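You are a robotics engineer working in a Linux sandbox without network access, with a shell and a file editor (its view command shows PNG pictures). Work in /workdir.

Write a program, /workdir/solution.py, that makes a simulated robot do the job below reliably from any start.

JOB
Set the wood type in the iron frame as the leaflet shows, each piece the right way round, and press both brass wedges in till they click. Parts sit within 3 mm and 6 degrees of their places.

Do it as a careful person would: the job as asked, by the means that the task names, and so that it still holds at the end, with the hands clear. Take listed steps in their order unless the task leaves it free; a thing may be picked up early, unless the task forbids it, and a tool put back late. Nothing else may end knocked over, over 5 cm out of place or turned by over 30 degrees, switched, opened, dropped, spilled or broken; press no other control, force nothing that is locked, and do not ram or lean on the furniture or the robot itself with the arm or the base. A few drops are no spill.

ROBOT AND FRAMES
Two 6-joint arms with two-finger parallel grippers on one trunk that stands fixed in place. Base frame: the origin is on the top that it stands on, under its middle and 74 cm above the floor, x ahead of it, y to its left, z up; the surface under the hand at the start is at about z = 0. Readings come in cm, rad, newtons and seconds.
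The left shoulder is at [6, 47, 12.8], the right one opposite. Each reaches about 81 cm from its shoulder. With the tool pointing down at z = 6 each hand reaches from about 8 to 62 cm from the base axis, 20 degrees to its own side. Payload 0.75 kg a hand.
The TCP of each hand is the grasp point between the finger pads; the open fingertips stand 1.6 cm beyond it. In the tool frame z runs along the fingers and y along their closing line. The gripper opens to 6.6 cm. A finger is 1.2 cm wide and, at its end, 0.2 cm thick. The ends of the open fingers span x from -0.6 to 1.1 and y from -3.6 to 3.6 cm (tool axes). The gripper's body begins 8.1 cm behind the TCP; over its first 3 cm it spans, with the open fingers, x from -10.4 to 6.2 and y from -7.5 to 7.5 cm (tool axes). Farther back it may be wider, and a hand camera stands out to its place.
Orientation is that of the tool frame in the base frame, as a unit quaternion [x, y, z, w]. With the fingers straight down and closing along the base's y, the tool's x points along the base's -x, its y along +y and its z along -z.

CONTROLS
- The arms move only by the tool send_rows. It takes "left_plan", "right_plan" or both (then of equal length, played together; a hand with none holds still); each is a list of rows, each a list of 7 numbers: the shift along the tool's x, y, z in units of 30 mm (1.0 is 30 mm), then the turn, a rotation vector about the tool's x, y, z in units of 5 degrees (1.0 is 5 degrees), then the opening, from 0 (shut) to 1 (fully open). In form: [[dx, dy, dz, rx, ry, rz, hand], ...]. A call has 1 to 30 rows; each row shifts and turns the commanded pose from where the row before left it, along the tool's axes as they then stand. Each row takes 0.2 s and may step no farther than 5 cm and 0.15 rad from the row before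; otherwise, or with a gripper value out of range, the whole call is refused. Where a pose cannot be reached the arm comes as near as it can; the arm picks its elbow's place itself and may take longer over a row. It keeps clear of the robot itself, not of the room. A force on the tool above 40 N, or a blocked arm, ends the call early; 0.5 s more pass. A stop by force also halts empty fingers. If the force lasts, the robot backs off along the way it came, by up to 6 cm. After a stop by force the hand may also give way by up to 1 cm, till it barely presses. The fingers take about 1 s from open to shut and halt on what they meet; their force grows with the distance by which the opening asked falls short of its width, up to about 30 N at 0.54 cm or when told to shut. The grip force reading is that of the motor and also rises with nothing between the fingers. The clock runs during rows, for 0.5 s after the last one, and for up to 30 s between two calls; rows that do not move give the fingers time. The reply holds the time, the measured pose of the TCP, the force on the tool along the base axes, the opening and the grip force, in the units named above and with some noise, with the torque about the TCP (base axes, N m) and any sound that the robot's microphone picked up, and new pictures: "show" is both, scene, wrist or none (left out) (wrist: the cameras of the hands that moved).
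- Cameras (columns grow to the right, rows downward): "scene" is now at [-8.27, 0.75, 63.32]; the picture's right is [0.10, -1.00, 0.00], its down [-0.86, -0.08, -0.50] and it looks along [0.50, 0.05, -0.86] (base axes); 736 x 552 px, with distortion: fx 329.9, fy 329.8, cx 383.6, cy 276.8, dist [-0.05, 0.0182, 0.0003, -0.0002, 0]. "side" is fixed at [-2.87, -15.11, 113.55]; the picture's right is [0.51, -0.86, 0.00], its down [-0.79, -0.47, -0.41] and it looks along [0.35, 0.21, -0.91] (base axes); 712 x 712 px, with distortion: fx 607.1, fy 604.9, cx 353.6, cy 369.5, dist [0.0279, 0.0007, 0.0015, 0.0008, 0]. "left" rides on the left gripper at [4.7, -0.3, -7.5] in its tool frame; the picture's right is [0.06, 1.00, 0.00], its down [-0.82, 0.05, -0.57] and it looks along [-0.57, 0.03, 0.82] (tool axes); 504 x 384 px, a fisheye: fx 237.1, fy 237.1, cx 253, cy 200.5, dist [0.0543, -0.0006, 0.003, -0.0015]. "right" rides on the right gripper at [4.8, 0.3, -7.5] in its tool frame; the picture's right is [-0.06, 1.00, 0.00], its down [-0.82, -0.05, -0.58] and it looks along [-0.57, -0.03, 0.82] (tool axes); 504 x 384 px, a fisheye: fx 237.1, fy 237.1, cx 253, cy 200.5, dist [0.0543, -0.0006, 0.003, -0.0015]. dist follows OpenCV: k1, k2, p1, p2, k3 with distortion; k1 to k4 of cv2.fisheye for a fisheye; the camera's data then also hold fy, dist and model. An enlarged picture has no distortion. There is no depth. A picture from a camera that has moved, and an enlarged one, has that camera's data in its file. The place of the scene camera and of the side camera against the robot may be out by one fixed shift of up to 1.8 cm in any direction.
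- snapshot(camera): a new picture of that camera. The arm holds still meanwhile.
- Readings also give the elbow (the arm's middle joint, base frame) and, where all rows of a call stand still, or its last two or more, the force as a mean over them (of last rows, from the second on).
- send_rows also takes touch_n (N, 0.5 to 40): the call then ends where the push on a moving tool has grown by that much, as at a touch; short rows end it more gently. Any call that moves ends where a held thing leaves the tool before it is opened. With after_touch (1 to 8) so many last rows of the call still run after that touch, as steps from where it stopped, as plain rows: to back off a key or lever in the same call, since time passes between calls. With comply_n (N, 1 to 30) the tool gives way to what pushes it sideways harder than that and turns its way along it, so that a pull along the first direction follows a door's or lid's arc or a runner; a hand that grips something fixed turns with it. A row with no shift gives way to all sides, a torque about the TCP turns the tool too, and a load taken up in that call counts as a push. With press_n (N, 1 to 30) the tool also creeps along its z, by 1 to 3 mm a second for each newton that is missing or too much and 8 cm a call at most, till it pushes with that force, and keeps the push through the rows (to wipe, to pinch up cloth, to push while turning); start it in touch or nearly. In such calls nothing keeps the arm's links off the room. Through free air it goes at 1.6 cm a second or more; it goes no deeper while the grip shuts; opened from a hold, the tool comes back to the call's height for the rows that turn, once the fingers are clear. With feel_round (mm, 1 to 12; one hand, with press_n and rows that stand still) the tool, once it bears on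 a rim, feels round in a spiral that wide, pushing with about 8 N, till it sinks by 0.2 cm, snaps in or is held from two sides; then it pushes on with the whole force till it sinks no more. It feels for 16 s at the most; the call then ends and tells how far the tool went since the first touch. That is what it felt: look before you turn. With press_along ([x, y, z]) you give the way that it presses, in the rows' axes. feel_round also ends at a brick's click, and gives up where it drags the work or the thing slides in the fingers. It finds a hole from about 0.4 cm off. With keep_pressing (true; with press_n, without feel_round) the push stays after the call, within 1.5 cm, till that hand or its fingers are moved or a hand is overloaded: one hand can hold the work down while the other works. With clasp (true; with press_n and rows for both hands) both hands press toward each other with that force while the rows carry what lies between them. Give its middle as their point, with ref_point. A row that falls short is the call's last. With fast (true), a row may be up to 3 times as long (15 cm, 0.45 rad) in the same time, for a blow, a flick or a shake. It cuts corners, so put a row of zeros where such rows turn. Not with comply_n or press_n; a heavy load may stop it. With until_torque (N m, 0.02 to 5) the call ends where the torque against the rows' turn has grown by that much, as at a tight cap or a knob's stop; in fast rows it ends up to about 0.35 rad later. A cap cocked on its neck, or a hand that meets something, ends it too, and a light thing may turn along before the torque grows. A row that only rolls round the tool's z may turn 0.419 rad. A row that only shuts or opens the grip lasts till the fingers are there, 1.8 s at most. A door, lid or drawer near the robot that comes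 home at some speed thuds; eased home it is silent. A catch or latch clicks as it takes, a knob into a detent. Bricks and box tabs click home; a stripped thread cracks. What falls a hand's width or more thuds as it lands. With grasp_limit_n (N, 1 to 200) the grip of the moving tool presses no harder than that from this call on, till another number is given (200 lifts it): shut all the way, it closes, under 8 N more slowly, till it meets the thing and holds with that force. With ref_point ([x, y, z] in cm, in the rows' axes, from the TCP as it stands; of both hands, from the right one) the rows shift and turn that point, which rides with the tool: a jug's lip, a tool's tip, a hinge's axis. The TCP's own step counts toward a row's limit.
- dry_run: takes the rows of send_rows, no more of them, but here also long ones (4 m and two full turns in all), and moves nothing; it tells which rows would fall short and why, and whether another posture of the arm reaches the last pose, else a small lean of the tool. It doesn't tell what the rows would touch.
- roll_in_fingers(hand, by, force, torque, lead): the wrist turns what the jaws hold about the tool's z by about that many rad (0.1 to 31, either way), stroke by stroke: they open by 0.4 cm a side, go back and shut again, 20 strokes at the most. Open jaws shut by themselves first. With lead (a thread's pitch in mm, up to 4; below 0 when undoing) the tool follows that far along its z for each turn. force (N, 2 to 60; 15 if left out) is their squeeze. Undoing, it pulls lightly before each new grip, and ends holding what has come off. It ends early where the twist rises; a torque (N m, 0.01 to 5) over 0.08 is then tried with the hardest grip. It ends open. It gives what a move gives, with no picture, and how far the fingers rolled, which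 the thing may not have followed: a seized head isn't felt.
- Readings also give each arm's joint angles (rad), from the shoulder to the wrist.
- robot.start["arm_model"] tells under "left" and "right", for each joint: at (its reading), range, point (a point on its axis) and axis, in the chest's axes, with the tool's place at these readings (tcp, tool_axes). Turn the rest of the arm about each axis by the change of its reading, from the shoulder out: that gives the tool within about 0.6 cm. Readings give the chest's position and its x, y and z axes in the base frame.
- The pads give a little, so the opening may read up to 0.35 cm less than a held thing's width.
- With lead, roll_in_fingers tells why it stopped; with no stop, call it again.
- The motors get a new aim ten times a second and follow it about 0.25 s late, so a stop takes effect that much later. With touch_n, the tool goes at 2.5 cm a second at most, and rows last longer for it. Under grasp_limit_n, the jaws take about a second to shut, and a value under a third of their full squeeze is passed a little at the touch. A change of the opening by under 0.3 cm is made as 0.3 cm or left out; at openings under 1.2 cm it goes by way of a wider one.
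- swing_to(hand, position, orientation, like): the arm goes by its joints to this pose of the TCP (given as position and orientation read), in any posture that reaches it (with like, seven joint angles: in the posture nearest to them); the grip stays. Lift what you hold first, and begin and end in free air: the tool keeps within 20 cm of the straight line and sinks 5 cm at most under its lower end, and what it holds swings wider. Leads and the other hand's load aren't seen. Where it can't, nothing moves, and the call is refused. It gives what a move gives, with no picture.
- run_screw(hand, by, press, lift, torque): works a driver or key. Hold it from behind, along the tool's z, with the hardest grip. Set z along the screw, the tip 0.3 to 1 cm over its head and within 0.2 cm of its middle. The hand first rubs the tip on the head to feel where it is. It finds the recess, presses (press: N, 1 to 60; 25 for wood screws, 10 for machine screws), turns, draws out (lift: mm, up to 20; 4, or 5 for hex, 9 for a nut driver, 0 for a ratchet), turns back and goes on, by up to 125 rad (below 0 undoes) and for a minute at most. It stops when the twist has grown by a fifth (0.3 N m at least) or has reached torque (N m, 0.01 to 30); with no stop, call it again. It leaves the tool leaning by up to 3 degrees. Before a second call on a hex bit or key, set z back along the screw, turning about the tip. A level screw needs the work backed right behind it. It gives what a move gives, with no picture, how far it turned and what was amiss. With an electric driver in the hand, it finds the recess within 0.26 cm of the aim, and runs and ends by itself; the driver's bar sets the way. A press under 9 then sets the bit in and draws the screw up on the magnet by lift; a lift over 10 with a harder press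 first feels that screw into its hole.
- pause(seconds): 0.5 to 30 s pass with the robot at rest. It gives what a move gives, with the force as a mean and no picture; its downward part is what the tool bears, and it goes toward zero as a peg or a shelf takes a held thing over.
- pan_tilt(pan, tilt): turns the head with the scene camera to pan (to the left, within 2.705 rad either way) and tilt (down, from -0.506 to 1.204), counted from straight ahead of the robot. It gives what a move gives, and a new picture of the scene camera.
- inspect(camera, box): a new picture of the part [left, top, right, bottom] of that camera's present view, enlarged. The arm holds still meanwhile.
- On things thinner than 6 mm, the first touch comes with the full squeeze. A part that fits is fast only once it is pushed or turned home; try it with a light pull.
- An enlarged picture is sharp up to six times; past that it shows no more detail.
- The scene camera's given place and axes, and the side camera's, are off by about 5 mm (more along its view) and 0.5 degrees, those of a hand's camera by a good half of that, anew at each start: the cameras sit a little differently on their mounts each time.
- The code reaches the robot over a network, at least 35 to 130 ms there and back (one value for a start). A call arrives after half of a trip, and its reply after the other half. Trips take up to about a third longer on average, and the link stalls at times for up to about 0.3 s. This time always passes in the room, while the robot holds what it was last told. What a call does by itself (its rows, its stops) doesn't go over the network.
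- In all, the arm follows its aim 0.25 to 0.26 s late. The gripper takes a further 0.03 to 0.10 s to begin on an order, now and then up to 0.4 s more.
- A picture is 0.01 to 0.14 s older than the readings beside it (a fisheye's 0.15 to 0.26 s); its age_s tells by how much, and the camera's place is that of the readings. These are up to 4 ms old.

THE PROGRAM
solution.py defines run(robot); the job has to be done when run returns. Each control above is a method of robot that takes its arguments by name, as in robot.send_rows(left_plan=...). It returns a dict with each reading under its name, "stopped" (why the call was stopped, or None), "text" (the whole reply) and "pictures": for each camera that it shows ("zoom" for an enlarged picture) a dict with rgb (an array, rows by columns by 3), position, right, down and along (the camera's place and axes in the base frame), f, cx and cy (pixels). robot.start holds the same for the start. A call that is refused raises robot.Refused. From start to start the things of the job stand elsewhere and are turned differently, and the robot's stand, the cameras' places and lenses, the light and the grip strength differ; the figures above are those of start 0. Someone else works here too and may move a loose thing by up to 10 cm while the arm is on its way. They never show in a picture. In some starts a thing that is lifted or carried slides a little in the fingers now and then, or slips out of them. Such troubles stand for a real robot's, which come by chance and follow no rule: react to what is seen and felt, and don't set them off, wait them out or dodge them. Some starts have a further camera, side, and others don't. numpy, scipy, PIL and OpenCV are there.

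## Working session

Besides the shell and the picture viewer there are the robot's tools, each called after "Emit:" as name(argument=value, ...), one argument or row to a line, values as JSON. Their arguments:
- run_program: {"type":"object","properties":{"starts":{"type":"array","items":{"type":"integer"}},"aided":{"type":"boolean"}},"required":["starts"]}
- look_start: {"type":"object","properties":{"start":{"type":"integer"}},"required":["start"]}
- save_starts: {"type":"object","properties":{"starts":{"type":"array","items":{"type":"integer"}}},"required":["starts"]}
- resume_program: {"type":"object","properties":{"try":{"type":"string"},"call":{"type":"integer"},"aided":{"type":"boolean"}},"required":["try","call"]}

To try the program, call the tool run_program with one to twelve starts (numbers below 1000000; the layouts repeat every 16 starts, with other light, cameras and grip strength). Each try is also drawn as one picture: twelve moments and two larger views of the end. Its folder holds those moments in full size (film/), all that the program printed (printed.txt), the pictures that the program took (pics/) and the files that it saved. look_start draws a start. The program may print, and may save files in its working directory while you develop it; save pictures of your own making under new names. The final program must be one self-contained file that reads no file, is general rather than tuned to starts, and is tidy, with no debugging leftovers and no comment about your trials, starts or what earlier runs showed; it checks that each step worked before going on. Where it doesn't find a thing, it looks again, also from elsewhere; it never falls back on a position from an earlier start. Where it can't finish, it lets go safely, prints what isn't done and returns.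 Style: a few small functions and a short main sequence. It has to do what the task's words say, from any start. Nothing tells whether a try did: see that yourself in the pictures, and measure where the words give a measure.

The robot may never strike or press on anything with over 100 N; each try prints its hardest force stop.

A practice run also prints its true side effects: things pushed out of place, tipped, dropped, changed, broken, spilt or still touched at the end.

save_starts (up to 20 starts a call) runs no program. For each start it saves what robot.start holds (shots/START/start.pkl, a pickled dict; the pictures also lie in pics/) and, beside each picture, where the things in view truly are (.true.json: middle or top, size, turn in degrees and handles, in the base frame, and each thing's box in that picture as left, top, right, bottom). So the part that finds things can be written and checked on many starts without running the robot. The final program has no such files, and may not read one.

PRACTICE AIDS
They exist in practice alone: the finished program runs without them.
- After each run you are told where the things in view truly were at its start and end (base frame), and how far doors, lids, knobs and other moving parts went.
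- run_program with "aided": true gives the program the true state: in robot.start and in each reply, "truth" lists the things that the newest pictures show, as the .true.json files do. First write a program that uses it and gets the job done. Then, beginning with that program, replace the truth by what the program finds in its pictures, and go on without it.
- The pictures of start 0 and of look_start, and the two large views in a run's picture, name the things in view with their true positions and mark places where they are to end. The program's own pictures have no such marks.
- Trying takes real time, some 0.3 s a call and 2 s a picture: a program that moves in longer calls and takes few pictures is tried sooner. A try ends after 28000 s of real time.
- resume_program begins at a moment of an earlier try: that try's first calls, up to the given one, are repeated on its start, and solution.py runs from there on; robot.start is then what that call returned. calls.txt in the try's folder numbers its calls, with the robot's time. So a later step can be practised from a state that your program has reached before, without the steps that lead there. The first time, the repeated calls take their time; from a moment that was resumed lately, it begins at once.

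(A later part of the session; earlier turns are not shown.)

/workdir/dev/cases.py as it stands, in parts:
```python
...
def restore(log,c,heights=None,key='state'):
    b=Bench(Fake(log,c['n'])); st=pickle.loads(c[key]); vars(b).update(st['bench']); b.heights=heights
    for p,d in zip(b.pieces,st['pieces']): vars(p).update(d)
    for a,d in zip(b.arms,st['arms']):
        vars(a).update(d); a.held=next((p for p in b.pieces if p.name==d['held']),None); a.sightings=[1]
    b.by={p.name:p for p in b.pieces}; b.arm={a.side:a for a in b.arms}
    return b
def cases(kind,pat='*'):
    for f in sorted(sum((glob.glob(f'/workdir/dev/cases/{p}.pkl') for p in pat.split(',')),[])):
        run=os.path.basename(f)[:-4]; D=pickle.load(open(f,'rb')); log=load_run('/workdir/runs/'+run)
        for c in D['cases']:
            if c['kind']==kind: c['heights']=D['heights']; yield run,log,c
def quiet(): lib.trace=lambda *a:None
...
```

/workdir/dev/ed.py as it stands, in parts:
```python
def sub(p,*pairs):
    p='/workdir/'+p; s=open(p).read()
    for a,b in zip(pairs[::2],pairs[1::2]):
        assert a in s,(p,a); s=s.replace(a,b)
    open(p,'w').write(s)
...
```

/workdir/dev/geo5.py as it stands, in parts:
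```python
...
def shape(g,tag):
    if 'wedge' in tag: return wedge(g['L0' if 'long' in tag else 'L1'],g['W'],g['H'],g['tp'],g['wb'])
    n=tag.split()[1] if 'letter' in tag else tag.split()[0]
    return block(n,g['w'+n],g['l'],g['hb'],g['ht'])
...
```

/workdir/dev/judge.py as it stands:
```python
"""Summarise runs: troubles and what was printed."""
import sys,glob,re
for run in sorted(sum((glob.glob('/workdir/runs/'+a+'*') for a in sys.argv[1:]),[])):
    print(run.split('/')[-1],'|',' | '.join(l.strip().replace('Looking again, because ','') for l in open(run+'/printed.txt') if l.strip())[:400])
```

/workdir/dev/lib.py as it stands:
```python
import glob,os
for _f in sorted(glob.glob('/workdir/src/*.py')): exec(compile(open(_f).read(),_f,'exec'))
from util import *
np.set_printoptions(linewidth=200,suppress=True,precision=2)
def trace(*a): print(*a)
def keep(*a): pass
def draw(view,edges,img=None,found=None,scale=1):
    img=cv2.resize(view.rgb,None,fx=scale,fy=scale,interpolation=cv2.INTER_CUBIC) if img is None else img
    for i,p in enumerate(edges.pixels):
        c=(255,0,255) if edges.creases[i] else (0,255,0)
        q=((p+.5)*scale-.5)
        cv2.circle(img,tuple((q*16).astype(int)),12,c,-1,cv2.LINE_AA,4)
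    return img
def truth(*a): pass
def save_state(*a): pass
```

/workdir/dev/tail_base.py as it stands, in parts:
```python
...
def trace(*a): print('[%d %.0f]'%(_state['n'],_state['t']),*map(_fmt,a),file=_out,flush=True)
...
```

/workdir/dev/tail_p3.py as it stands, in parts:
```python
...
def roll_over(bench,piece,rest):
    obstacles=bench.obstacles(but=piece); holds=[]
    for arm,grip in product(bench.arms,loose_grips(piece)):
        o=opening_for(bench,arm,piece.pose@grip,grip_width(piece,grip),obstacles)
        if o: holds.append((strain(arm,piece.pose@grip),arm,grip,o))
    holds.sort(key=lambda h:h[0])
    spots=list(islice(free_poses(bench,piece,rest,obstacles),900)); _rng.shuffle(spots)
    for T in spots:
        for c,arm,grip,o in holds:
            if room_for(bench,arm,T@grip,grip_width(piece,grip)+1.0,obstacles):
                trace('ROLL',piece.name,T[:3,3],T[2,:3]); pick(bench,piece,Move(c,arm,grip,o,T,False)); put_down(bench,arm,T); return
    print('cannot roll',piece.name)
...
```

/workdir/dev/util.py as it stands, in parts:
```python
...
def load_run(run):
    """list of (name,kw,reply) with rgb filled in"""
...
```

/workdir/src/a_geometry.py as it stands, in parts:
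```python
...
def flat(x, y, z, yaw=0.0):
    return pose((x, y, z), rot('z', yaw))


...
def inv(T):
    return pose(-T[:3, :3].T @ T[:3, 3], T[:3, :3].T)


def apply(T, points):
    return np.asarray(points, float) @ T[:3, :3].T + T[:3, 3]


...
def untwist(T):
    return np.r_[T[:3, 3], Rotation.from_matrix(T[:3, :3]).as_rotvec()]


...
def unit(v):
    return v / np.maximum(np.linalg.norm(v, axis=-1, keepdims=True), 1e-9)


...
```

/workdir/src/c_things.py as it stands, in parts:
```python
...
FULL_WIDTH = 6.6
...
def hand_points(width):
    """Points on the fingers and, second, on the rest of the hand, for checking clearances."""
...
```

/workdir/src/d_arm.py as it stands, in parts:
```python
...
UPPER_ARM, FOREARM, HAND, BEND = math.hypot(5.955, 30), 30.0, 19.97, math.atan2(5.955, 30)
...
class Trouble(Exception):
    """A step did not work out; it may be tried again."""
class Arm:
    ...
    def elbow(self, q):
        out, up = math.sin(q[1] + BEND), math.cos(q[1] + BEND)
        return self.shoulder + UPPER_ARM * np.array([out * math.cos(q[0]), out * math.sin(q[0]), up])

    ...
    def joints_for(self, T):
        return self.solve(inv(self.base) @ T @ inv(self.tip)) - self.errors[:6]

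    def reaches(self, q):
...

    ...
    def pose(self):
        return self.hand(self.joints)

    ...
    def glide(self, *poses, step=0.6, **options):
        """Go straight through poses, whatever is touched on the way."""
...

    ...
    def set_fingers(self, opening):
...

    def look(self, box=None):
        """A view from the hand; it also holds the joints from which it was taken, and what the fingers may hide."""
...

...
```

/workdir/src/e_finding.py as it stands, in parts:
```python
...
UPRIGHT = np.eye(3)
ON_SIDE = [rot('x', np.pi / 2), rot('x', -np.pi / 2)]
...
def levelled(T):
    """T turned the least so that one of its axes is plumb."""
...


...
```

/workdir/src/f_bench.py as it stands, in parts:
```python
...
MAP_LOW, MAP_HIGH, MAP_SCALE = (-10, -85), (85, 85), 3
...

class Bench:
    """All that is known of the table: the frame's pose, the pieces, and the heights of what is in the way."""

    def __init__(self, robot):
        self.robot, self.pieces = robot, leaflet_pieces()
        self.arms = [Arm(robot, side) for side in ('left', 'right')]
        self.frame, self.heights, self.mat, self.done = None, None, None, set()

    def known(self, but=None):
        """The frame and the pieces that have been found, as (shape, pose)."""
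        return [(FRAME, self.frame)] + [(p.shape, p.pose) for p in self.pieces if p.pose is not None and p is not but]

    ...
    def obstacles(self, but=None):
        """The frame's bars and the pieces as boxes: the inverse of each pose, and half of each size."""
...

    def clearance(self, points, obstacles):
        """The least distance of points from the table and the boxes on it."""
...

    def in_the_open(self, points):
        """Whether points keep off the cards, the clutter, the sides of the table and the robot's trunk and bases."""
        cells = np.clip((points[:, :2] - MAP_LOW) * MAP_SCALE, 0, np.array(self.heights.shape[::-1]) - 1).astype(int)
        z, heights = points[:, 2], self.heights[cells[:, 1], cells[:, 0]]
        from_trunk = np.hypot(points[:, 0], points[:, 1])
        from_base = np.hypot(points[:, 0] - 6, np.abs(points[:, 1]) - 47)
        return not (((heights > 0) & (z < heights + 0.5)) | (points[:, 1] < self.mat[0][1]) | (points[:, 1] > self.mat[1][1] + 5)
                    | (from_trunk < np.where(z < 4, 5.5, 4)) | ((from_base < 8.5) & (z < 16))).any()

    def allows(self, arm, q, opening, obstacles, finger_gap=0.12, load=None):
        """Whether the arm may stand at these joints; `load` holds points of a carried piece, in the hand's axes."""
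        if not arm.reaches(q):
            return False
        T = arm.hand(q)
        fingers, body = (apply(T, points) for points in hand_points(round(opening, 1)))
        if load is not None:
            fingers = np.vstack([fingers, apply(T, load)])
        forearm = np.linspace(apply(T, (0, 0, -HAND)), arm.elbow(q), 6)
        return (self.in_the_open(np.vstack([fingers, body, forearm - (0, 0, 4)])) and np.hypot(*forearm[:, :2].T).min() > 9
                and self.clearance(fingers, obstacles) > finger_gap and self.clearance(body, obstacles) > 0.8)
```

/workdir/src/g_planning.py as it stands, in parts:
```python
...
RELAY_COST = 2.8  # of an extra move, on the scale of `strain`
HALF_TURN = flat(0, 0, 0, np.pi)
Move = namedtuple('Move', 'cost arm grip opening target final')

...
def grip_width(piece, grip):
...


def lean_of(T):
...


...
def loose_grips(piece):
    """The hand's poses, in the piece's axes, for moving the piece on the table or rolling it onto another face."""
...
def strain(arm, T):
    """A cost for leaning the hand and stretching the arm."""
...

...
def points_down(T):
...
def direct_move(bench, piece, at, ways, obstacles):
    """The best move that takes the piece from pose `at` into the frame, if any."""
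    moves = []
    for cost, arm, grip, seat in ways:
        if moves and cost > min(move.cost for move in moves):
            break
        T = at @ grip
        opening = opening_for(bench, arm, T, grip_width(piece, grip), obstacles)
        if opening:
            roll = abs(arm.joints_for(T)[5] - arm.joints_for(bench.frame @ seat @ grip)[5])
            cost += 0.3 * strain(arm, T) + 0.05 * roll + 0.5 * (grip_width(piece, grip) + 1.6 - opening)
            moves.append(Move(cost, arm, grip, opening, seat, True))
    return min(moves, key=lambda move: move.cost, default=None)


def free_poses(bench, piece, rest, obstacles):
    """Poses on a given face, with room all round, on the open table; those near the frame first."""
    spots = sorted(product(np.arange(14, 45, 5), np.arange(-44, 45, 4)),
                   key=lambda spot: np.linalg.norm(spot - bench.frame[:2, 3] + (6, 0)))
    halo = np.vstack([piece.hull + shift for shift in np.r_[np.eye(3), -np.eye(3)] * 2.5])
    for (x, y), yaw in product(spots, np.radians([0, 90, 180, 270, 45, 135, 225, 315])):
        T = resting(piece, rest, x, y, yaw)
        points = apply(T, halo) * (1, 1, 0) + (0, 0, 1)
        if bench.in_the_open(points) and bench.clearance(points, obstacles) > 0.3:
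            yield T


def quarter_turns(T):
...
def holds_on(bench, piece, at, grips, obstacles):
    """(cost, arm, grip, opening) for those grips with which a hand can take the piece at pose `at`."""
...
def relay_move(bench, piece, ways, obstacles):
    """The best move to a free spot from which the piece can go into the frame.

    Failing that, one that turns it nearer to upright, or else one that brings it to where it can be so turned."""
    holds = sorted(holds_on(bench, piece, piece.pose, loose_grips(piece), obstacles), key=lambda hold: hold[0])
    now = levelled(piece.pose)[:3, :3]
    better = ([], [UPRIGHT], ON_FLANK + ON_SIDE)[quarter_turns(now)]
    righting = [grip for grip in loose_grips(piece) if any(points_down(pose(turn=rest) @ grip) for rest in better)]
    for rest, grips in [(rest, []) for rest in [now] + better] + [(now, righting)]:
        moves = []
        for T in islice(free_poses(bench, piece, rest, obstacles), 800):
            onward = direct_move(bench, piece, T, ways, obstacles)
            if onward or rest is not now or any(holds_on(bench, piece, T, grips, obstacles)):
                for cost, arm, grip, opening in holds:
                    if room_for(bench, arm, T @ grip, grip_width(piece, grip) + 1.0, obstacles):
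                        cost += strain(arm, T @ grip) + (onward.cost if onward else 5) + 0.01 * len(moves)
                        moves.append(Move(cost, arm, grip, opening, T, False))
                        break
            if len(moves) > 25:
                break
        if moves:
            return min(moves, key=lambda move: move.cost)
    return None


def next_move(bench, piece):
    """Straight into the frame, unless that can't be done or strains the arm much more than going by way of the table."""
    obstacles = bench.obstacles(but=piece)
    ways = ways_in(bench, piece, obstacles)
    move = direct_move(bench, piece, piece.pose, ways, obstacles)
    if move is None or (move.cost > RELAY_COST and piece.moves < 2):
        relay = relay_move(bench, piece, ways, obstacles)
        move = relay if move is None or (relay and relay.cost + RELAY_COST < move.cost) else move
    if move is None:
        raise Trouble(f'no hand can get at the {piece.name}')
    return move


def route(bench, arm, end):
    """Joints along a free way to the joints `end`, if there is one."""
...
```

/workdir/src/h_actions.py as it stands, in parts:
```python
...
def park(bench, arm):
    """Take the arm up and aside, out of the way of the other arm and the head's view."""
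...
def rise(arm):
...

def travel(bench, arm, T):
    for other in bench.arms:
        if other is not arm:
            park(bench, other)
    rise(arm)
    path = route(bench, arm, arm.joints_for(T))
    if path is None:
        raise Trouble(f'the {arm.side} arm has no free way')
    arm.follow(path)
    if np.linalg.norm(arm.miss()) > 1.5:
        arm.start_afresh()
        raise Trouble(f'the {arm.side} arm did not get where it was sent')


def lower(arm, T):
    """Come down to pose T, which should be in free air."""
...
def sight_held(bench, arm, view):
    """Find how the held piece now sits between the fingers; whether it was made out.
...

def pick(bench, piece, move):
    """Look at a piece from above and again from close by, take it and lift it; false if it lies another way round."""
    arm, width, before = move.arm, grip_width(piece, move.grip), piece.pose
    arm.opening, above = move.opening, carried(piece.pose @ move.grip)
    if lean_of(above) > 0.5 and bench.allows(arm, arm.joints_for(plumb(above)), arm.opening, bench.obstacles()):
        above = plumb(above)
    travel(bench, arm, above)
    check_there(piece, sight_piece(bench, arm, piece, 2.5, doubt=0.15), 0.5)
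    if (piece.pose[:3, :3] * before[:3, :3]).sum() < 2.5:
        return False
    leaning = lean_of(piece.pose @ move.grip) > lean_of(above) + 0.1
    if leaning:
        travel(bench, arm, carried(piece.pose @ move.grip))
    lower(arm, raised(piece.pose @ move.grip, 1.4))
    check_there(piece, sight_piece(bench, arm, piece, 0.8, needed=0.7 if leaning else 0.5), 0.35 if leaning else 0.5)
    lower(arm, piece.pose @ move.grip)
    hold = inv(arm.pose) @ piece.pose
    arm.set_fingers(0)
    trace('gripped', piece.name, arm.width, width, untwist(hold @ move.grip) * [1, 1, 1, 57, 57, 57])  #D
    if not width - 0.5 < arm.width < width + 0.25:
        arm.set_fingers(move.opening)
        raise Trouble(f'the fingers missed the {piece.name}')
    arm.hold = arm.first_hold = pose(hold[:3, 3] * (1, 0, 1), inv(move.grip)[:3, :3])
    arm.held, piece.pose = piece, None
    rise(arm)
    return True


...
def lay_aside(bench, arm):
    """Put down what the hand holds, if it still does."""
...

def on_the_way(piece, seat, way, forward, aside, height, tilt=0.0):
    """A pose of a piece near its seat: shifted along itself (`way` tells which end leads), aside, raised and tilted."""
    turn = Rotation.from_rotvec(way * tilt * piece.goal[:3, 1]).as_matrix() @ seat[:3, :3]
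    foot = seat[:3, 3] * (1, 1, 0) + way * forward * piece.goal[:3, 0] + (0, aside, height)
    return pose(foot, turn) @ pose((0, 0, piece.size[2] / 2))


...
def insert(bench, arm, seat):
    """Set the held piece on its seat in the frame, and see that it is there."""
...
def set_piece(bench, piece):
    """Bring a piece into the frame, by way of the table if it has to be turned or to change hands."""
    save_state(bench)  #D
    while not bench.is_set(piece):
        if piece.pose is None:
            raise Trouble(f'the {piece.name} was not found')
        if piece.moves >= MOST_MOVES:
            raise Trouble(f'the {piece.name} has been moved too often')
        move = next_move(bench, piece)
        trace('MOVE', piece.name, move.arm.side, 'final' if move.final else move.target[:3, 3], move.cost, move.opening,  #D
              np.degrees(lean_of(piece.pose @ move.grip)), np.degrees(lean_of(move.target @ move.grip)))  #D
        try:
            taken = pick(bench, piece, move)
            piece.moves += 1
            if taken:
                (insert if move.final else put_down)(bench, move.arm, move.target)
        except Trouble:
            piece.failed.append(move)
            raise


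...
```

View /workdir/runs/021_start19/film.png

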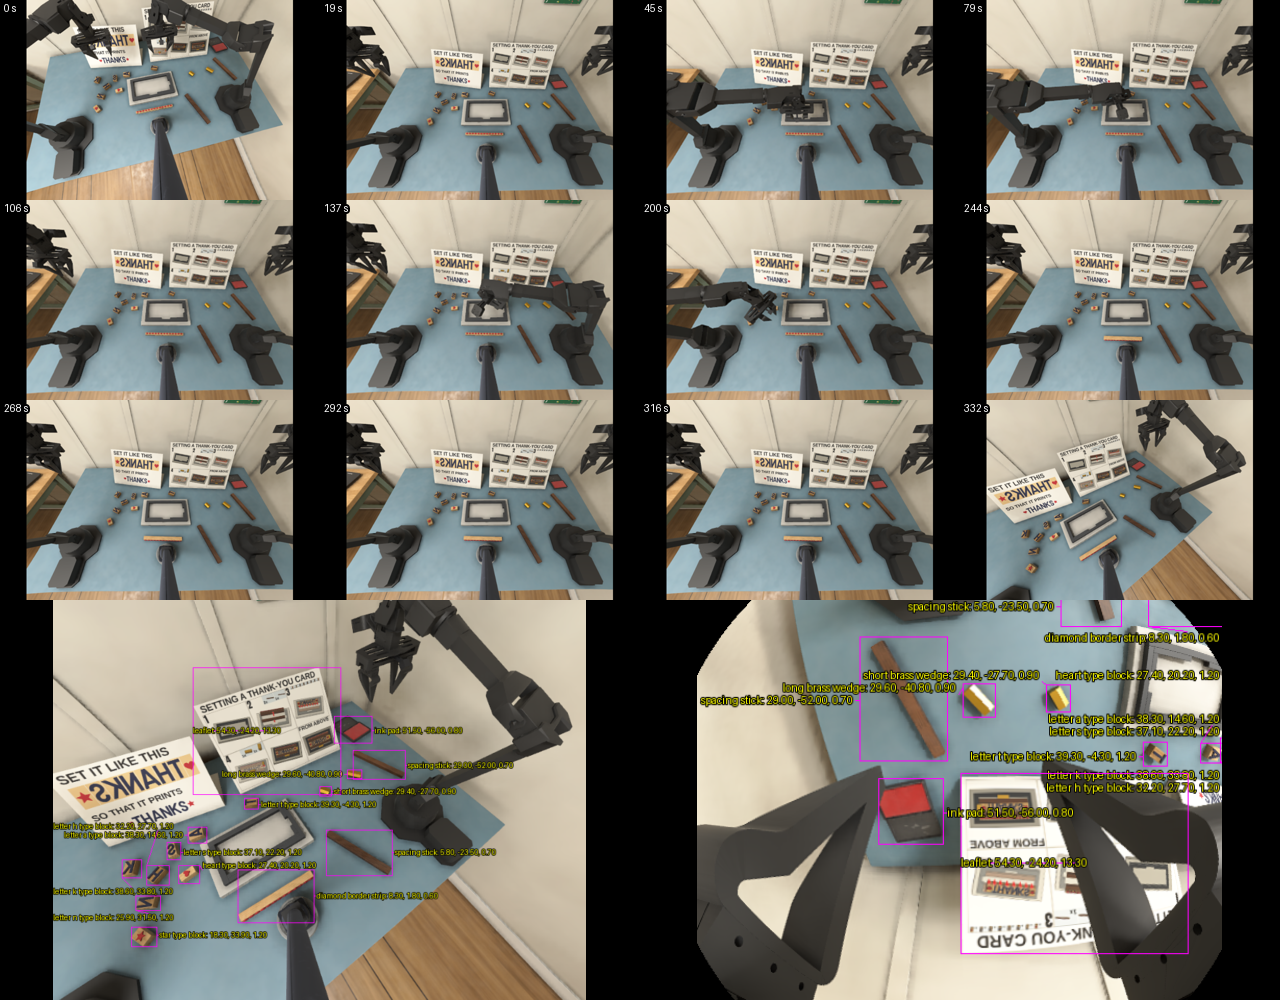

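```bash
cd /workdir && python dev/judge.py 018 019; grep -h -e "MOVE diamond" -e "ROLL diamond" -e ROLLED runs/018*/trace.txt runs/019*/trace.txt; grep -h "held thing left" runs/01[5-9]*/printed.txt runs/02*/printed.txt | wc -l; for r in runs/01[5-9]* runs/02*; do grep -B3 "held thing left" $r/trace.txt | grep -e gripped -e TROUBLE | cut -c1-110 | sed "s#^#$r #"; done
```

```text
018_start10 | cannot roll diamond strip | rolled diamond strip [0. 1. 0.] | rolled H block [1. 0. 0.] | cannot roll K block | rolled K block [ 0. -1.  0.] | rolled S block [-1.  0.  0.] | cannot roll S block | rolled S block [ 0.  0. -1.] | rolled short wedge [ 0.  0. -1.] | the star block is not where it was. | Can't pickle <class '<run_path>.Move'>: import of module '<run_path>' failed. | Traceback (most rece
018_start14 | cannot roll diamond strip | rolled diamond strip [0. 1. 0.] | rolled N block [1. 0. 0.] | rolled T block [0. 1. 0.] | cannot roll K block | rolled K block [-1.  0.  0.] | cannot roll K block | rolled K block [ 0.  0. -1.] | cannot roll long wedge | rolled long wedge [0. 0. 1.] | the far stick is not where it was. | Can't pickle <class '<run_path>.Move'>: import of module '<run_path>' failed. | Tra
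018_start9 | cannot roll diamond strip | rolled diamond strip [0. 1. 0.] | rolled S block [-1.  0.  0.] | rolled heart block [0. 1. 0.] | roll failed T block the left hand would have to swing round too low down | cannot roll T block | rolled T block [ 0.  0. -1.] | cannot roll long wedge | rolled long wedge [ 0.  0. -1.] | the far stick was not seen in its place. | Can't pickle <class '<run_path>.Move'>: impor
019_start10 | cannot roll diamond strip | rolled diamond strip [0. 1. 0.] | rolled H block [1. 0. 0.] | cannot roll K block | rolled K block [ 0. -1.  0.] | rolled S block [-1.  0.  0.] | cannot roll S block | rolled S block [ 0.  0. -1.] | rolled short wedge [ 0.  0. -1.] | the diamond strip is not where it was. | the long wedge did not click. | the long wedge did not click. | the long wedge did not click. | t
019_start14 | cannot roll diamond strip | rolled diamond strip [0. 1. 0.] | rolled N block [1. 0. 0.] | rolled T block [0. 1. 0.] | cannot roll K block | rolled K block [-1.  0.  0.] | cannot roll K block | rolled K block [ 0.  0. -1.] | cannot roll long wedge | rolled long wedge [0. 0. 1.] | the diamond strip was not seen in its place. | the N block is not where it was. | the N block is not where it was. | the
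019_start9 | cannot roll diamond strip | rolled diamond strip [0. 1. 0.] | rolled S block [-1.  0.  0.] | rolled heart block [0. 1. 0.] | roll failed T block the left hand would have to swing round too low down | cannot roll T block | rolled T block [ 0.  0. -1.] | cannot roll long wedge | rolled long wedge [ 0.  0. -1.] | no hand can get at the heart block. | no hand can get at the heart block. | no hand can 
[139 399] ROLLED
[162 412] MOVE diamond strip right final 1.57 2.85 33.00 33.00
[123 358] ROLLED
[146 371] MOVE diamond strip right final 1.15 2.85 11.00 11.00
[148 381] ROLLED
[171 400] MOVE diamond strip right final 0.03 2.85 0.00 0.00
[146 424] ROLLED
[170 437] MOVE diamond strip right final 1.57 2.85 33.00 33.00
[199 474] MOVE diamond strip right final 2.11 2.85 33.00 33.00
[125 363] ROLLED
[149 376] MOVE diamond strip right final 0.06 2.85 0.00 0.00
[146 380] ROLLED
[168 398] MOVE diamond strip right final 0.03 2.85 0.00 0.00
5
runs/016_start5 [104 242] gripped far stick 2.00 2.10 [ 0.08  0.04 -0.06 -0.04  0.39  0.28]
runs/016_start5 [105 245] TROUBLE the right arm was stopped: stopped in row 10 (right hand): the held thing left the tool; the
runs/016_start6 [481 910] gripped long wedge 2.14 2.20 [-0.08 -0.02 -0.15 -0.19 -0.13 -0.  ]
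runs/016_start6 [482 912] TROUBLE the right arm was stopped: stopped in row 9 (right hand): the held thing left the tool; the 
runs/017_start12 [107 238] gripped far stick 1.98 2.10 [ 0.08  0.01  0.03  0.13 -0.16 -0.1 ]
runs/017_start12 [108 240] TROUBLE the right arm was stopped: stopped in row 8 (right hand): the held thing left the tool; the 
runs/020_start27 [427 826] gripped long wedge 2.14 2.20 [ 0.04 -0.    0.11  0.01  0.33 -0.33]
runs/020_start27 [428 828] TROUBLE the right arm was stopped: stopped in row 8 (right hand): the held thing left the tool; the 
runs/021_start19 [79 216] gripped diamond strip 1.08 1.25 [-0.03  0.02  0.04 -0.38  0.27 -0.68]
runs/021_start19 [80 219] TROUBLE the left arm was stopped: stopped in row 10 (left hand): the held thing left the tool; the co
```

```bash
cd /workdir/dev && python - <<'EOF'
from lib import *
import glob
log=load_run('/workdir/runs/021_start29')
print(log[0][2]['arm_model']['right'])
for n in (419,421,422,435,437):
    print(n,log[n][0],log[n][2]['text'][:900]); print()
EOF
grep -A12 "444 966" ../runs/021_start29/trace.txt | grep -v -e match -e "  check" | tail -5;  grep "MOVE long" ../runs/021_start29/trace.txt
```

```text
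{'at': [0.88593, 0.16598, 0.0, 1.38282, -0.00017, 1.60762, 0.88157], 'range': [[-3.05433, 3.05433], [-1.81514, 1.22173], [0.0, 0.0], [0.03491, 3.10669], [-3.05433, 3.05433], [-1.8326, 2.19911], [-3.05433, 3.05433]], 'point': [[6.0, -47.0, -4.8], [6.0, -47.0, 0.0], [6.0, -47.0, 0.0], [12.85, -38.61, 28.61], [25.5, -23.12, 29.05], [31.82, -15.38, 29.27], [31.72, -15.5, 18.79]], 'axis': [[0.0, 0.0, 1.0], [-0.7746, 0.6325, 0.0], [0.0, 0.0, 0.0], [-0.7746, 0.6325, 0.0], [0.6324, 0.7744, 0.022], [-0.7746, 0.6325, -0.0001], [-0.0093, -0.0116, -0.9999]], 'slides': [False, False, False, False, False, False, False], 'tcp': [31.64, -15.61, 9.29], 'tool_axes': [[-1.0, -0.0037, 0.0086], [-0.0038, 0.9999, -0.0116], [-0.0085, -0.0116, -0.9999]]}
419 send_rows t: 890.4
left_position: [26.04, 42.32, 34.05]
left_orientation: [-0.002, 1.0, -0.007, 0.016]
left_force: [-0.3, 0.2, 0.7]
left_wrist_torque: [0.01, 0.0, 0.0]
left_width: 4.69
left_grip_force: 0.1
left_joint angles: [0.223, -0.452, 0.0, 1.625, 0.007, 1.936, 0.229]
left_elbow: [-1.6, 48.68, 42.4]
right_position: [11.58, -33.54, 8.66]
right_orientation: [0.985, -0.167, 0.017, 0.032]
right_force: [0.9, 3.2, 2.1]
right_wrist_torque: [-0.17, 0.01, -0.03]
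right_width: 3.79
right_grip_force: 0.0
right_joint angles: [1.239, -0.583, 0.0, 2.585, -0.049, 1.197, -1.546]
right_elbow: [2.19, -57.89, 41.1]
right joints allow a turn about the tool's z of: [4.538, -1.396]
chest position: [-0.01, -0.01, 12.8]
chest axes: [[1.0, 0.0, 0.0], [0.0, 1.0, 0.0], [0.0, 0.0, 1.0]]
head pan, tilt: [-0.002, 1.0]

421 send_rows t: 894.1
left_position: [26.04, 42.32, 34.05]
left_orientation: [-0.002, 1.0, -0.007, 0.016]
left_force: [-0.6, -0.3, -0.6]
left_wrist_torque: [0.01, -0.01, 0.01]
left_width: 4.69
left_grip_force: 0.1
left_joint angles: [0.223, -0.452, 0.0, 1.625, 0.007, 1.936, 0.229]
left_elbow: [-1.6, 48.68, 42.4]
right_position: [11.61, -33.36, 5.07]
right_orientation: [0.985, -0.17, 0.011, 0.031]
right_force: [0.9, 0.3, 3.9]
right_wrist_torque: [-0.22, 0.08, -0.01]
right_width: 3.79
right_grip_force: 0.0
right_joint angles: [1.227, -0.487, 0.0, 2.663, -0.04, 1.023, -1.548]
right_elbow: [2.98, -55.31, 42.09]
right hand out of reach, approached as far as the arm can: row 10 (row 10: the arm would meet the robot's body; short by 0.4 cm and 0.0 rad)
right joints allow a turn about the tool's z of: [0.0, -0.349]
chest position: [-0.01, -0.01, 12.8]
chest axes: [[1.0, 0.0, 0.0], [0.0, 1.0, 0.0], [0.0, 0.0,

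422 swing_to t: 894.9
left_position: [26.04, 42.32, 34.05]
left_orientation: [-0.002, 1.0, -0.007, 0.016]
left_force: [-0.4, 0.8, -0.5]
left_wrist_torque: [-0.01, 0.02, 0.0]
left_width: 4.69
left_grip_force: 0.0
left_joint angles: [0.223, -0.452, 0.0, 1.625, 0.007, 1.936, 0.229]
left_elbow: [-1.6, 48.68, 42.4]
right_position: [11.53, -33.3, 4.99]
right_orientation: [0.985, -0.17, 0.007, 0.031]
right_force: [-0.5, -1.1, 2.3]
right_wrist_torque: [-0.23, 0.04, 0.03]
right_width: 3.79
right_grip_force: 0.0
right_joint angles: [1.222, -0.48, 0.0, 2.663, -0.031, 1.018, -1.562]
right_elbow: [3.09, -55.09, 42.21]
chest position: [-0.01, -0.01, 12.8]
chest axes: [[1.0, 0.0, 0.0], [0.0, 1.0, 0.0], [0.0, 0.0, 1.0]]
head pan, tilt: [-0.002, 1.0]

435 send_rows t: 939.8
left_position: [26.05, 42.32, 34.05]
left_orientation: [-0.002, 1.0, -0.007, 0.016]
left_force: [-0.4, 0.0, 0.2]
left_wrist_torque: [0.0, 0.0, -0.01]
left_width: 4.69
left_grip_force: 0.2
left_joint angles: [0.223, -0.452, 0.0, 1.625, 0.007, 1.936, 0.229]
left_elbow: [-1.6, 48.68, 42.4]
right_position: [12.3, -33.68, 8.63]
right_orientation: [0.168, 0.985, -0.03, 0.012]
right_force: [0.8, 0.4, 3.2]
right_wrist_torque: [-0.17, 0.11, 0.0]
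right_width: 3.79
right_grip_force: 0.2
right_joint angles: [1.178, -0.579, 0.0, 2.583, -0.038, 1.19, 1.529]
right_elbow: [1.6, -57.58, 41.2]
right joints allow a turn about the tool's z of: [1.396, -4.538]
chest position: [-0.01, -0.01, 12.8]
chest axes: [[1.0, 0.0, 0.0], [0.0, 1.0, 0.0], [0.0, 0.0, 1.0]]
head pan, tilt: [-0.002, 1.0]

437 send_rows t: 943.4
left_position: [26.05, 42.32, 34.05]
left_orientation: [-0.002, 1.0, -0.007, 0.016]
left_force: [0.4, 0.1, 0.3]
left_wrist_torque: [-0.02, -0.01, 0.02]
left_width: 4.69
left_grip_force: 0.0
left_joint angles: [0.223, -0.452, 0.0, 1.625, 0.007, 1.936, 0.229]
left_elbow: [-1.6, 48.68, 42.4]
right_position: [12.29, -33.64, 5.13]
right_orientation: [0.173, 0.984, -0.028, 0.006]
right_force: [-0.3, 0.4, 3.5]
right_wrist_torque: [-0.21, 0.1, 0.06]
right_width: 3.79
right_grip_force: 0.0
right_joint angles: [1.164, -0.494, 0.0, 2.665, -0.026, 1.019, 1.525]
right_elbow: [2.51, -55.2, 42.0]
right hand out of reach, approached as far as the arm can: row 10 (row 10: the arm would meet the robot's body; short by 0.4 cm and 0.0 rad)
right joints allow a turn about the tool's z of: [0.0, -0.175]
chest position: [-0.01, -0.01, 12.8]
chest axes: [[1.0, 0.0, 0.0], [0.0, 1.0, 0.0], [0.0, 0.0, 1.0

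[448 968] check 0.75 400
[448 968]       merits diamond strip 0.80
[448 968]       merits star block 0.72 0.37
[448 968]       merits S block 0.61
[448 968]       merits K block 0.70 0.31
[416 870] MOVE long wedge right [14.   0.   0.9] 1.17 3.80 0.00 0.00
[433 921] MOVE long wedge right [14.   4.   0.9] 1.69 3.80 0.00 0.00
[448 968] MOVE long wedge right [14.   8.   0.9] 2.49 6.60 0.00 0.00
[470 1022] MOVE long wedge left final 1.98 6.60 50.00 40.00
```

```bash
cd /workdir/dev && cat > /tmp/e1.py <<'EOF'
import sys; sys.path.insert(0,'/workdir/dev')
from ed import *
sub('src/f_bench.py','''        """Whether points keep off the cards, the clutter, the sides of the table and the robot's trunk and bases."""
        cells = np.clip((points[:, :2] - MAP_LOW) * MAP_SCALE, 0, np.array(self.heights.shape[::-1]) - 1).astype(int)
        z, heights = points[:, 2], self.heights[cells[:, 1], cells[:, 0]]
        from_trunk = np.hypot(points[:, 0], points[:, 1])
        from_base = np.hypot(points[:, 0] - 6, np.abs(points[:, 1]) - 47)
        return not (((heights > 0) & (z < heights + 0.5)) | (points[:, 1] < self.mat[0][1]) | (points[:, 1] > self.mat[1][1] + 5)
                    | (from_trunk < np.where(z < 4, 5.5, 4)) | ((from_base < 8.5) & (z < 16))).any()
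''','''        """Whether points keep off the cards, the clutter and the sides of the table."""
        cells = np.clip((points[:, :2] - MAP_LOW) * MAP_SCALE, 0, np.array(self.heights.shape[::-1]) - 1).astype(int)
        (_, y, z), heights = points.T, self.heights[cells[:, 1], cells[:, 0]]
        return not (((heights > 0) & (z < heights + 0.5)) | (y < self.mat[0][1]) | (y > self.mat[1][1] + 5)).any()
''','''        return (self.in_the_open(np.vstack([fingers, body, forearm - (0, 0, 4)])) and np.hypot(*forearm[:, :2].T).min() > 9
                and self.clearance(fingers, obstacles) > finger_gap and self.clearance(body, obstacles) > 0.8)
''','''        points = np.vstack([fingers, body, forearm - (0, 0, 4)])
        return (np.hypot(*forearm[:, :2].T).min() > 9 and off_the_robot(apply(inv(arm.base), points))
                and self.in_the_open(points) and self.clearance(fingers, obstacles) > finger_gap
                and self.clearance(body, obstacles) > 0.8)
''','''class Bench:
''','''def off_the_robot(points):
    """Whether points keep off the trunk and the bases of the arms."""
    x, y, z = points.T
    return not ((np.hypot(x, y) < np.where(z < 4, 5.5, 4)) | ((np.hypot(x - 6, np.abs(y) - 47) < 8.5) & (z < 16))).any()


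class Bench:
''','''    def known(self, but=None):
''','''    def other(self, arm):
        return self.arms[arm is self.arms[0]]

    def known(self, but=None):
''')
sub('src/g_planning.py',"""Move = namedtuple('Move', 'cost arm grip opening target final')""",
"""Move = namedtuple('Move', 'cost arm grip opening target finish')""",
"Move(cost, arm, grip, opening, seat, True)","Move(cost, arm, grip, opening, seat, insert)",
"Move(cost, arm, grip, opening, T, False)","Move(cost, arm, grip, opening, T, put_down)",
"        if bench.in_the_open(points) and bench.clearance(points, obstacles) > 0.3:","        if off_the_robot(points) and bench.in_the_open(points) and bench.clearance(points, obstacles) > 0.3:",
'''def next_move(bench, piece):
''','''def on_own_side(bench, arm, T, obstacles):
    """Whether the hand can be at pose T, and come to it from behind, without crossing the robot's middle."""
    sideways = apply(T, np.vstack(hand_points(FULL_WIDTH)))[:, 1] * np.sign(arm.shoulder[1])
    return sideways.min() > 2.5 and all(bench.allows(arm, arm.joints_for(P), FULL_WIDTH, obstacles) for P in (T, T @ BACK))


def rolling_move(bench, piece, rests, obstacles):
    """The best move that rolls a long piece onto another face: one hand turns it half way and the other takes it."""
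    holds, moves = list(holds_on(bench, piece, piece.pose, loose_grips(piece), obstacles)), []
    for rest, along, x, taker in product(rests, ((1, 0, 0), (-1, 0, 0)), (22, 28), bench.arms):
        up = unit(levelled(piece.pose)[2, :3] + rest[2])
        T = pose((x, 0, 16), np.array([np.cross(along, up), along, up]))
        takes = [grip for grip in loose_grips(piece) if lean_of(pose(turn=rest) @ grip) < 0.7
                 and on_own_side(bench, taker, T @ grip, obstacles)]
        for take, (cost, arm, grip, opening) in product(takes, holds):
            if arm is not taker and on_own_side(bench, arm, T @ grip, obstacles):
                cost += strain(arm, T @ grip) + strain(taker, T @ take)
                moves.append(Move(cost, arm, grip, opening, T, partial(hand_over, take)))
    return min(moves, key=lambda move: move.cost, default=None)


def next_move(bench, piece):
''','''    move = direct_move(bench, piece, piece.pose, ways, obstacles)
    if move is None or (move.cost > RELAY_COST and piece.moves < 2):
''','''    move = direct_move(bench, piece, piece.pose, ways, obstacles)
    if piece.long and quarter_turns(piece.pose):
        move = rolling_move(bench, piece, [UPRIGHT] if quarter_turns(piece.pose) == 1 else ON_SIDE, obstacles)
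    elif move is None or (move.cost > RELAY_COST and piece.moves < 2):
''','''HALF_TURN = flat(0, 0, 0, np.pi)
''','''HALF_TURN, BACK = flat(0, 0, 0, np.pi), pose((0, 0, -5))
''')
sub('src/h_actions.py','''def travel(bench, arm, T):
    for other in bench.arms:
        if other is not arm:
            park(bench, other)
    rise(arm)
    path = route(bench, arm, arm.joints_for(T))
''','''def travel(bench, arm, T):
    park(bench, bench.other(arm))
    go(bench, arm, T)


def go(bench, arm, T):
    """Take the hand to pose T round all that stands on the table."""
    rise(arm)
    path = route(bench, arm, arm.joints_for(T))
''','''def pick(bench, piece, move):
    """Look at a piece from above and again from close by, take it and lift it; false if it lies another way round."""
    arm, width, before = move.arm, grip_width(piece, move.grip), piece.pose
''','''def grasp(arm, piece, grip, hold):
    """Shut the fingers on a piece that is at pose `hold` in the hand's axes."""
    opening, width = arm.opening, grip_width(piece, grip)
    arm.set_fingers(0)
    trace('gripped', piece.name, arm.width, width, untwist(hold @ grip) * [1, 1, 1, 57, 57, 57])  #D
    if not width - 0.5 < arm.width < width + 0.25:
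        arm.set_fingers(opening)
        raise Trouble(f'the fingers missed the {piece.name}')
    arm.hold = arm.first_hold = pose(hold[:3, 3] * (1, 0, 1), inv(grip)[:3, :3])
    arm.held, piece.pose = piece, None


def pick(bench, piece, move):
    """Look at a piece from above and again from close by, take it and lift it; false if it lies another way round."""
    arm, before = move.arm, piece.pose
''','''    hold = inv(arm.pose) @ piece.pose
    arm.set_fingers(0)
    trace('gripped', piece.name, arm.width, width, untwist(hold @ move.grip) * [1, 1, 1, 57, 57, 57])  #D
    if not width - 0.5 < arm.width < width + 0.25:
        arm.set_fingers(move.opening)
        raise Trouble(f'the fingers missed the {piece.name}')
    arm.hold = arm.first_hold = pose(hold[:3, 3] * (1, 0, 1), inv(move.grip)[:3, :3])
    arm.held, piece.pose = piece, None
    rise(arm)
''','''    grasp(arm, piece, move.grip, inv(arm.pose) @ piece.pose)
    rise(arm)
''','''def on_the_way(piece''','''def hand_over(grip, bench, giver, T):
    """Hold the piece at pose T in the air, take it there with the other hand, and lay it down with that."""
    piece, taker = giver.held, bench.other(giver)
    travel(bench, giver, T @ inv(giver.hold))
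    if not sight_held(bench, giver, giver.look()):
        raise Trouble(f'the {piece.name} cannot be made out in the hand')
    lower(giver, T @ inv(giver.hold))
    taker.opening = grip_width(piece, grip) + 2.5
    go(bench, taker, T @ grip @ BACK)
    try:
        lower(taker, T @ grip)
        grasp(taker, piece, grip, inv(taker.pose) @ giver.pose @ giver.hold)
        giver.held = None
        giver.set_fingers(giver.width + 2.5)
    finally:
        empty = giver if taker.held else taker
        empty.glide(empty.pose @ BACK)
    lay_aside(bench, taker)


def on_the_way(piece''',"""'final' if move.final else move.target[:3, 3]""","""'final' if move.finish is insert else move.target[:3, 3]""",
"""                (insert if move.final else put_down)(bench, move.arm, move.target)""","""                move.finish(bench, move.arm, move.target)""")
EOF
python /tmp/e1.py; sed -i 's/Move(c,arm,grip,o,T,False)/Move(c,arm,grip,o,T,put_down)/' tail_p3.py; export OMP_NUM_THREADS=1; python replay.py 021_start19 | tail -1; cat > t_roll.py <<'EOF'
from cases import *
import time
quiet()
for run,log,c in cases('next_move','021_start19'):
    b=restore(log,c,c['heights']); p=b.by[c['piece']]
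    print(c['n'],p.pose[:3,3],p.pose[2,:3]); t=time.time()
    try: m=next_move(b,p)
    except Trouble as e: print(e); continue
    print(time.time()-t,m.cost,m.arm.side,m.grip[:3,3],np.degrees(lean_of(p.pose@m.grip)),m.target[:3,3],m.arm.joints_for(m.target@m.grip))
    if isinstance(m.finish,partial):
        g=m.finish.args[0]; print('take',g[:3,3],g[:3,2],b.other(m.arm).joints_for(m.target@g))
        break
EOF
python t_roll.py
```

```text
/workdir/runs/021_start19 174 175 17
68 [9.51 0.64 1.15] [-0. -0.  1.]
0.10660767555236816 1.4779976986640673 right [3.   0.   0.25] 11.000000002549886 [0.   4.62 1.15] [1.49 0.68 1.22 0.22 1.29 1.46]
108 [7.09 1.41 0.63] [0. 1. 0.]
no hand can get at the diamond strip
130 [7.09 1.39 0.63] [0. 1. 0.]
no hand can get at the diamond strip
152 [7.09 1.39 0.63] [0. 1. 0.]
no hand can get at the diamond strip
174 [7.09 1.38 0.63] [0. 1. 0.]
no hand can get at the diamond strip
```

```bash
cd /workdir/dev && export OMP_NUM_THREADS=1; cat > t_tmp.py <<'EOF'
from cases import *
import time
quiet()
run,log,c=list(cases('next_move','021_start19'))[1]
b=restore(log,c,c['heights']); p=b.by[c['piece']]; ob=b.obstacles(but=p)
H=list(holds_on(b,p,p.pose,loose_grips(p),ob)); print(len(H))
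for cost,arm,g,o in H: print(round(cost,2),arm.side,(p.pose@g)[:3,3],(p.pose@g)[:3,2],(p.pose@g)[:3,0],o)
print('all')
for arm,g in product(b.arms,loose_grips(p)):
    T=p.pose@g
    if points_down(T) and abs(g[0,3])==6 and T[1,3]*arm.shoulder[1]>0:
        q=arm.joints_for(T); f,bd=(apply(T,x) for x in hand_points(3.3)); fore=np.linspace(apply(T, (0, 0, -HAND)), arm.elbow(q), 6)
        print(arm.side,T[:3,2],T[:3,0],q,arm.reaches(q),np.hypot(*fore[:,:2].T).min().round(1),off_the_robot(apply(inv(arm.base),f)),off_the_robot(apply(inv(arm.base),bd)),b.in_the_open(np.vstack([f,bd])),b.clearance(f,ob).round(2),np.round(b.clearance(bd,ob),2))
for rest, along, x, taker in product([UPRIGHT], ((1, 0, 0), (-1, 0, 0)), (22, 28), b.arms):
    up = unit(levelled(p.pose)[2, :3] + rest[2])
    T = pose((x, 0, 16), np.array([np.cross(along, up), along, up]))
    takes = [grip for grip in loose_grips(p) if lean_of(pose(turn=rest) @ grip) < 0.7 and on_own_side(b, taker, T @ grip, ob)]
    gives=[grip for grip in loose_grips(p) if points_down(p.pose @ grip) and on_own_side(b, b.other(taker), T @ grip, ob)]
    print(along,x,taker.side,len(takes),len(gives),[(int(g[0,3]),int(np.degrees(np.arcsin(g[0,2])))) for g in takes],[(int(g[0,3]),int(np.degrees(np.arcsin(g[0,2])))) for g in gives])
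EOF
python t_tmp.py
```

```text
1
1.06 left [7.25 7.41 0.63] [-0.01 -0.33 -0.95] [ 0.02  0.95 -0.33] 3.9
all
left [ 0.02  0.79 -0.62] [-0.02 -0.62 -0.79] [-1.55  0.99  0.92  0.1   2.15 -3.03] False 7.2 False False False 0.23 1.16
left [ 0.02  0.62 -0.79] [-0.02 -0.79 -0.62] [-1.54  0.78  1.2   0.09  1.83 -3.04] False 6.9 False False True 0.32 2.84
left [ 0.01  0.33 -0.95] [-0.02 -0.95 -0.33] [-1.53  0.53  1.55  0.07  1.41 -3.03] False 7.1 True False True 0.46 6.39
left [-0. -0. -1.] [-0.03 -1.    0.  ] [-1.52  0.32  1.87  0.05  0.97 -3.01] False 10.4 True True True 0.63 3.0
left [-0.01 -0.33 -0.95] [-0.02 -0.95  0.33] [-1.5   0.16  2.16 -0.03  0.5  -2.93] True 15.8 True True True 0.46 5.27
left [-0.02 -0.62 -0.79] [-0.02 -0.79  0.62] [-1.48  0.11  2.42 -2.11  0.12 -0.83] False 21.1 True True True 0.32 1.37
left [-0.02 -0.79 -0.62] [-0.02 -0.62  0.79] [-1.45  0.18  2.56 -2.85  0.55 -0.08] False 24.4 True True True 0.23 -2.23
left [ 0.02  0.79 -0.62] [0.02 0.62 0.79] [-1.55  1.02  0.88  0.1   2.16  0.11] False 7.2 False False False 0.23 -2.23
left [ 0.02  0.62 -0.79] [0.02 0.79 0.62] [-1.54  0.81  1.17  0.09  1.84  0.1 ] True 6.9 False False False 0.32 1.37
left [ 0.01  0.33 -0.95] [0.02 0.95 0.33] [-1.54  0.55  1.51  0.07  1.42  0.11] True 7.1 False False True 0.46 5.06
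left [-0. -0. -1.] [ 0.03  1.   -0.  ] [-1.52  0.34  1.83  0.05  0.98  0.13] True 10.4 True False True 0.63 3.0
left [-0.01 -0.33 -0.95] [ 0.02  0.95 -0.33] [-1.5   0.18  2.13 -0.02  0.52  0.2 ] True 15.8 True True True 0.46 5.92
left [-0.02 -0.62 -0.79] [ 0.02  0.79 -0.62] [-1.48  0.11  2.39 -1.9   0.11  2.1 ] False 21.1 True True True 0.32 3.59
left [-0.02 -0.79 -0.62] [ 0.02  0.62 -0.79] [-1.46  0.17  2.55 -2.84  0.51  3.05] False 24.4 True True True 0.23 1.16
right [ 0.02  0.79 -0.62] [-0.02 -0.62 -0.79] [ 1.47  0.21  2.46  3.06  0.47 -3.07] False 21.3 True True True 0.23 1.16
right [ 0.02  0.62 -0.79] [-0.02 -0.79 -0.62] [ 1.48  0.17  2.3   1.21  0.06 -1.21] False 18.1 True True True 0.32 2.84
right [ 0.01  0.33 -0.95] [-0.02 -0.95 -0.33] [ 1.49  0.24  2.03  0.04  0.58 -0.04] True 13.0 True False True 0.46 6.58
right [-0. -0. -1.] [-0.03 -1.    0.  ] [ 1.49  0.41  1.71  0.02  1.06 -0.02] True 8.3 False False True 0.63 3.0
right [-0.01 -0.33 -0.95] [-0.02 -0.95  0.33] [ 1.5   0.64  1.35  0.01  1.52 -0.01] True 7.4 False False False 0.46 4.54
right [-0.02 -0.62 -0.79] [-0.02 -0.79  0.62] [ 1.5   0.93  0.93  0.01  1.98 -0.01] True 7.7 False False False 0.32 1.37
right [-0.02 -0.79 -0.62] [-0.02 -0.62  0.79] [ 1.5   1.23  0.45 -0.    2.4  -0.02] False 7.6 False False False 0.23 -2.23
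right [ 0.02  0.79 -0.62] [0.02 0.62 0.79] [1.48 0.22 2.47 3.08 0.5  0.05] False 21.3 True True True 0.23 -2.23
right [ 0.02  0.62 -0.79] [0.02 0.79 0.62] [1.48 0.17 2.32 2.1  0.06 1.04] False 18.1 True True True 0.32 1.29
right [ 0.01  0.33 -0.95] [0.02 0.95 0.33] [1.49 0.23 2.06 0.04 0.56 3.1 ] False 13.0 True True True 0.46 4.75
right [-0. -0. -1.] [ 0.03  1.   -0.  ] [1.5  0.39 1.74 0.02 1.04 3.13] False 8.3 False False True 0.63 3.0
right [-0.01 -0.33 -0.95] [ 0.02  0.95 -0.33] [1.5  0.62 1.39 0.01 1.5  3.13] False 7.4 False False True 0.46 6.32
right [-0.02 -0.62 -0.79] [ 0.02  0.79 -0.62] [1.5  0.9  0.98 0.01 1.97 3.13] False 7.7 False False False 0.32 2.84
right [-0.02 -0.79 -0.62] [ 0.02  0.62 -0.79] [ 1.5   1.18  0.55 -0.    2.36  3.12] False 7.6 False False False 0.23 1.16
(1, 0, 0) 22 left 4 4 [(6, -18), (3, -38), (6, -38), (6, -38)] [(-6, 19), (-3, 37), (-6, 37), (-6, 37)]
(1, 0, 0) 22 right 4 4 [(-6, 38), (-3, 38), (-6, 38), (-6, 19)] [(6, -38), (3, -38), (6, -38), (6, -18)]
(1, 0, 0) 28 left 4 3 [(6, -18), (3, -38), (6, -38), (6, -38)] [(-3, 37), (-6, 37), (-6, 37)]
(1, 0, 0) 28 right 4 3 [(-6, 38), (-3, 38), (-6, 38), (-6, 19)] [(6, -38), (3, -38), (6, -38)]
(-1, 0, 0) 22 left 4 8 [(-6, 38), (-3, 38), (-6, 38), (-6, 19)] [(3, -52), (6, -52), (6, -38), (3, -52), (6, -52), (3, -38), (6, -38), (6, -18)]
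(-1, 0, 0) 22 right 4 8 [(6, -18), (3, -38), (6, -38), (6, -38)] [(-6, 19), (-3, 37), (-6, 37), (-3, 52), (-6, 52), (-6, 37), (-3, 52), (-6, 52)]
(-1, 0, 0) 28 left 3 8 [(-6, 38), (-3, 38), (-6, 38)] [(3, -52), (6, -52), (6, -38), (3, -52), (6, -52), (3, -38), (6, -38), (6, -18)]
(-1, 0, 0) 28 right 3 8 [(3, -38), (6, -38), (6, -38)] [(-6, 19), (-3, 37), (-6, 37), (-3, 52), (-6, 52), (-6, 37), (-3, 52), (-6, 52)]
```

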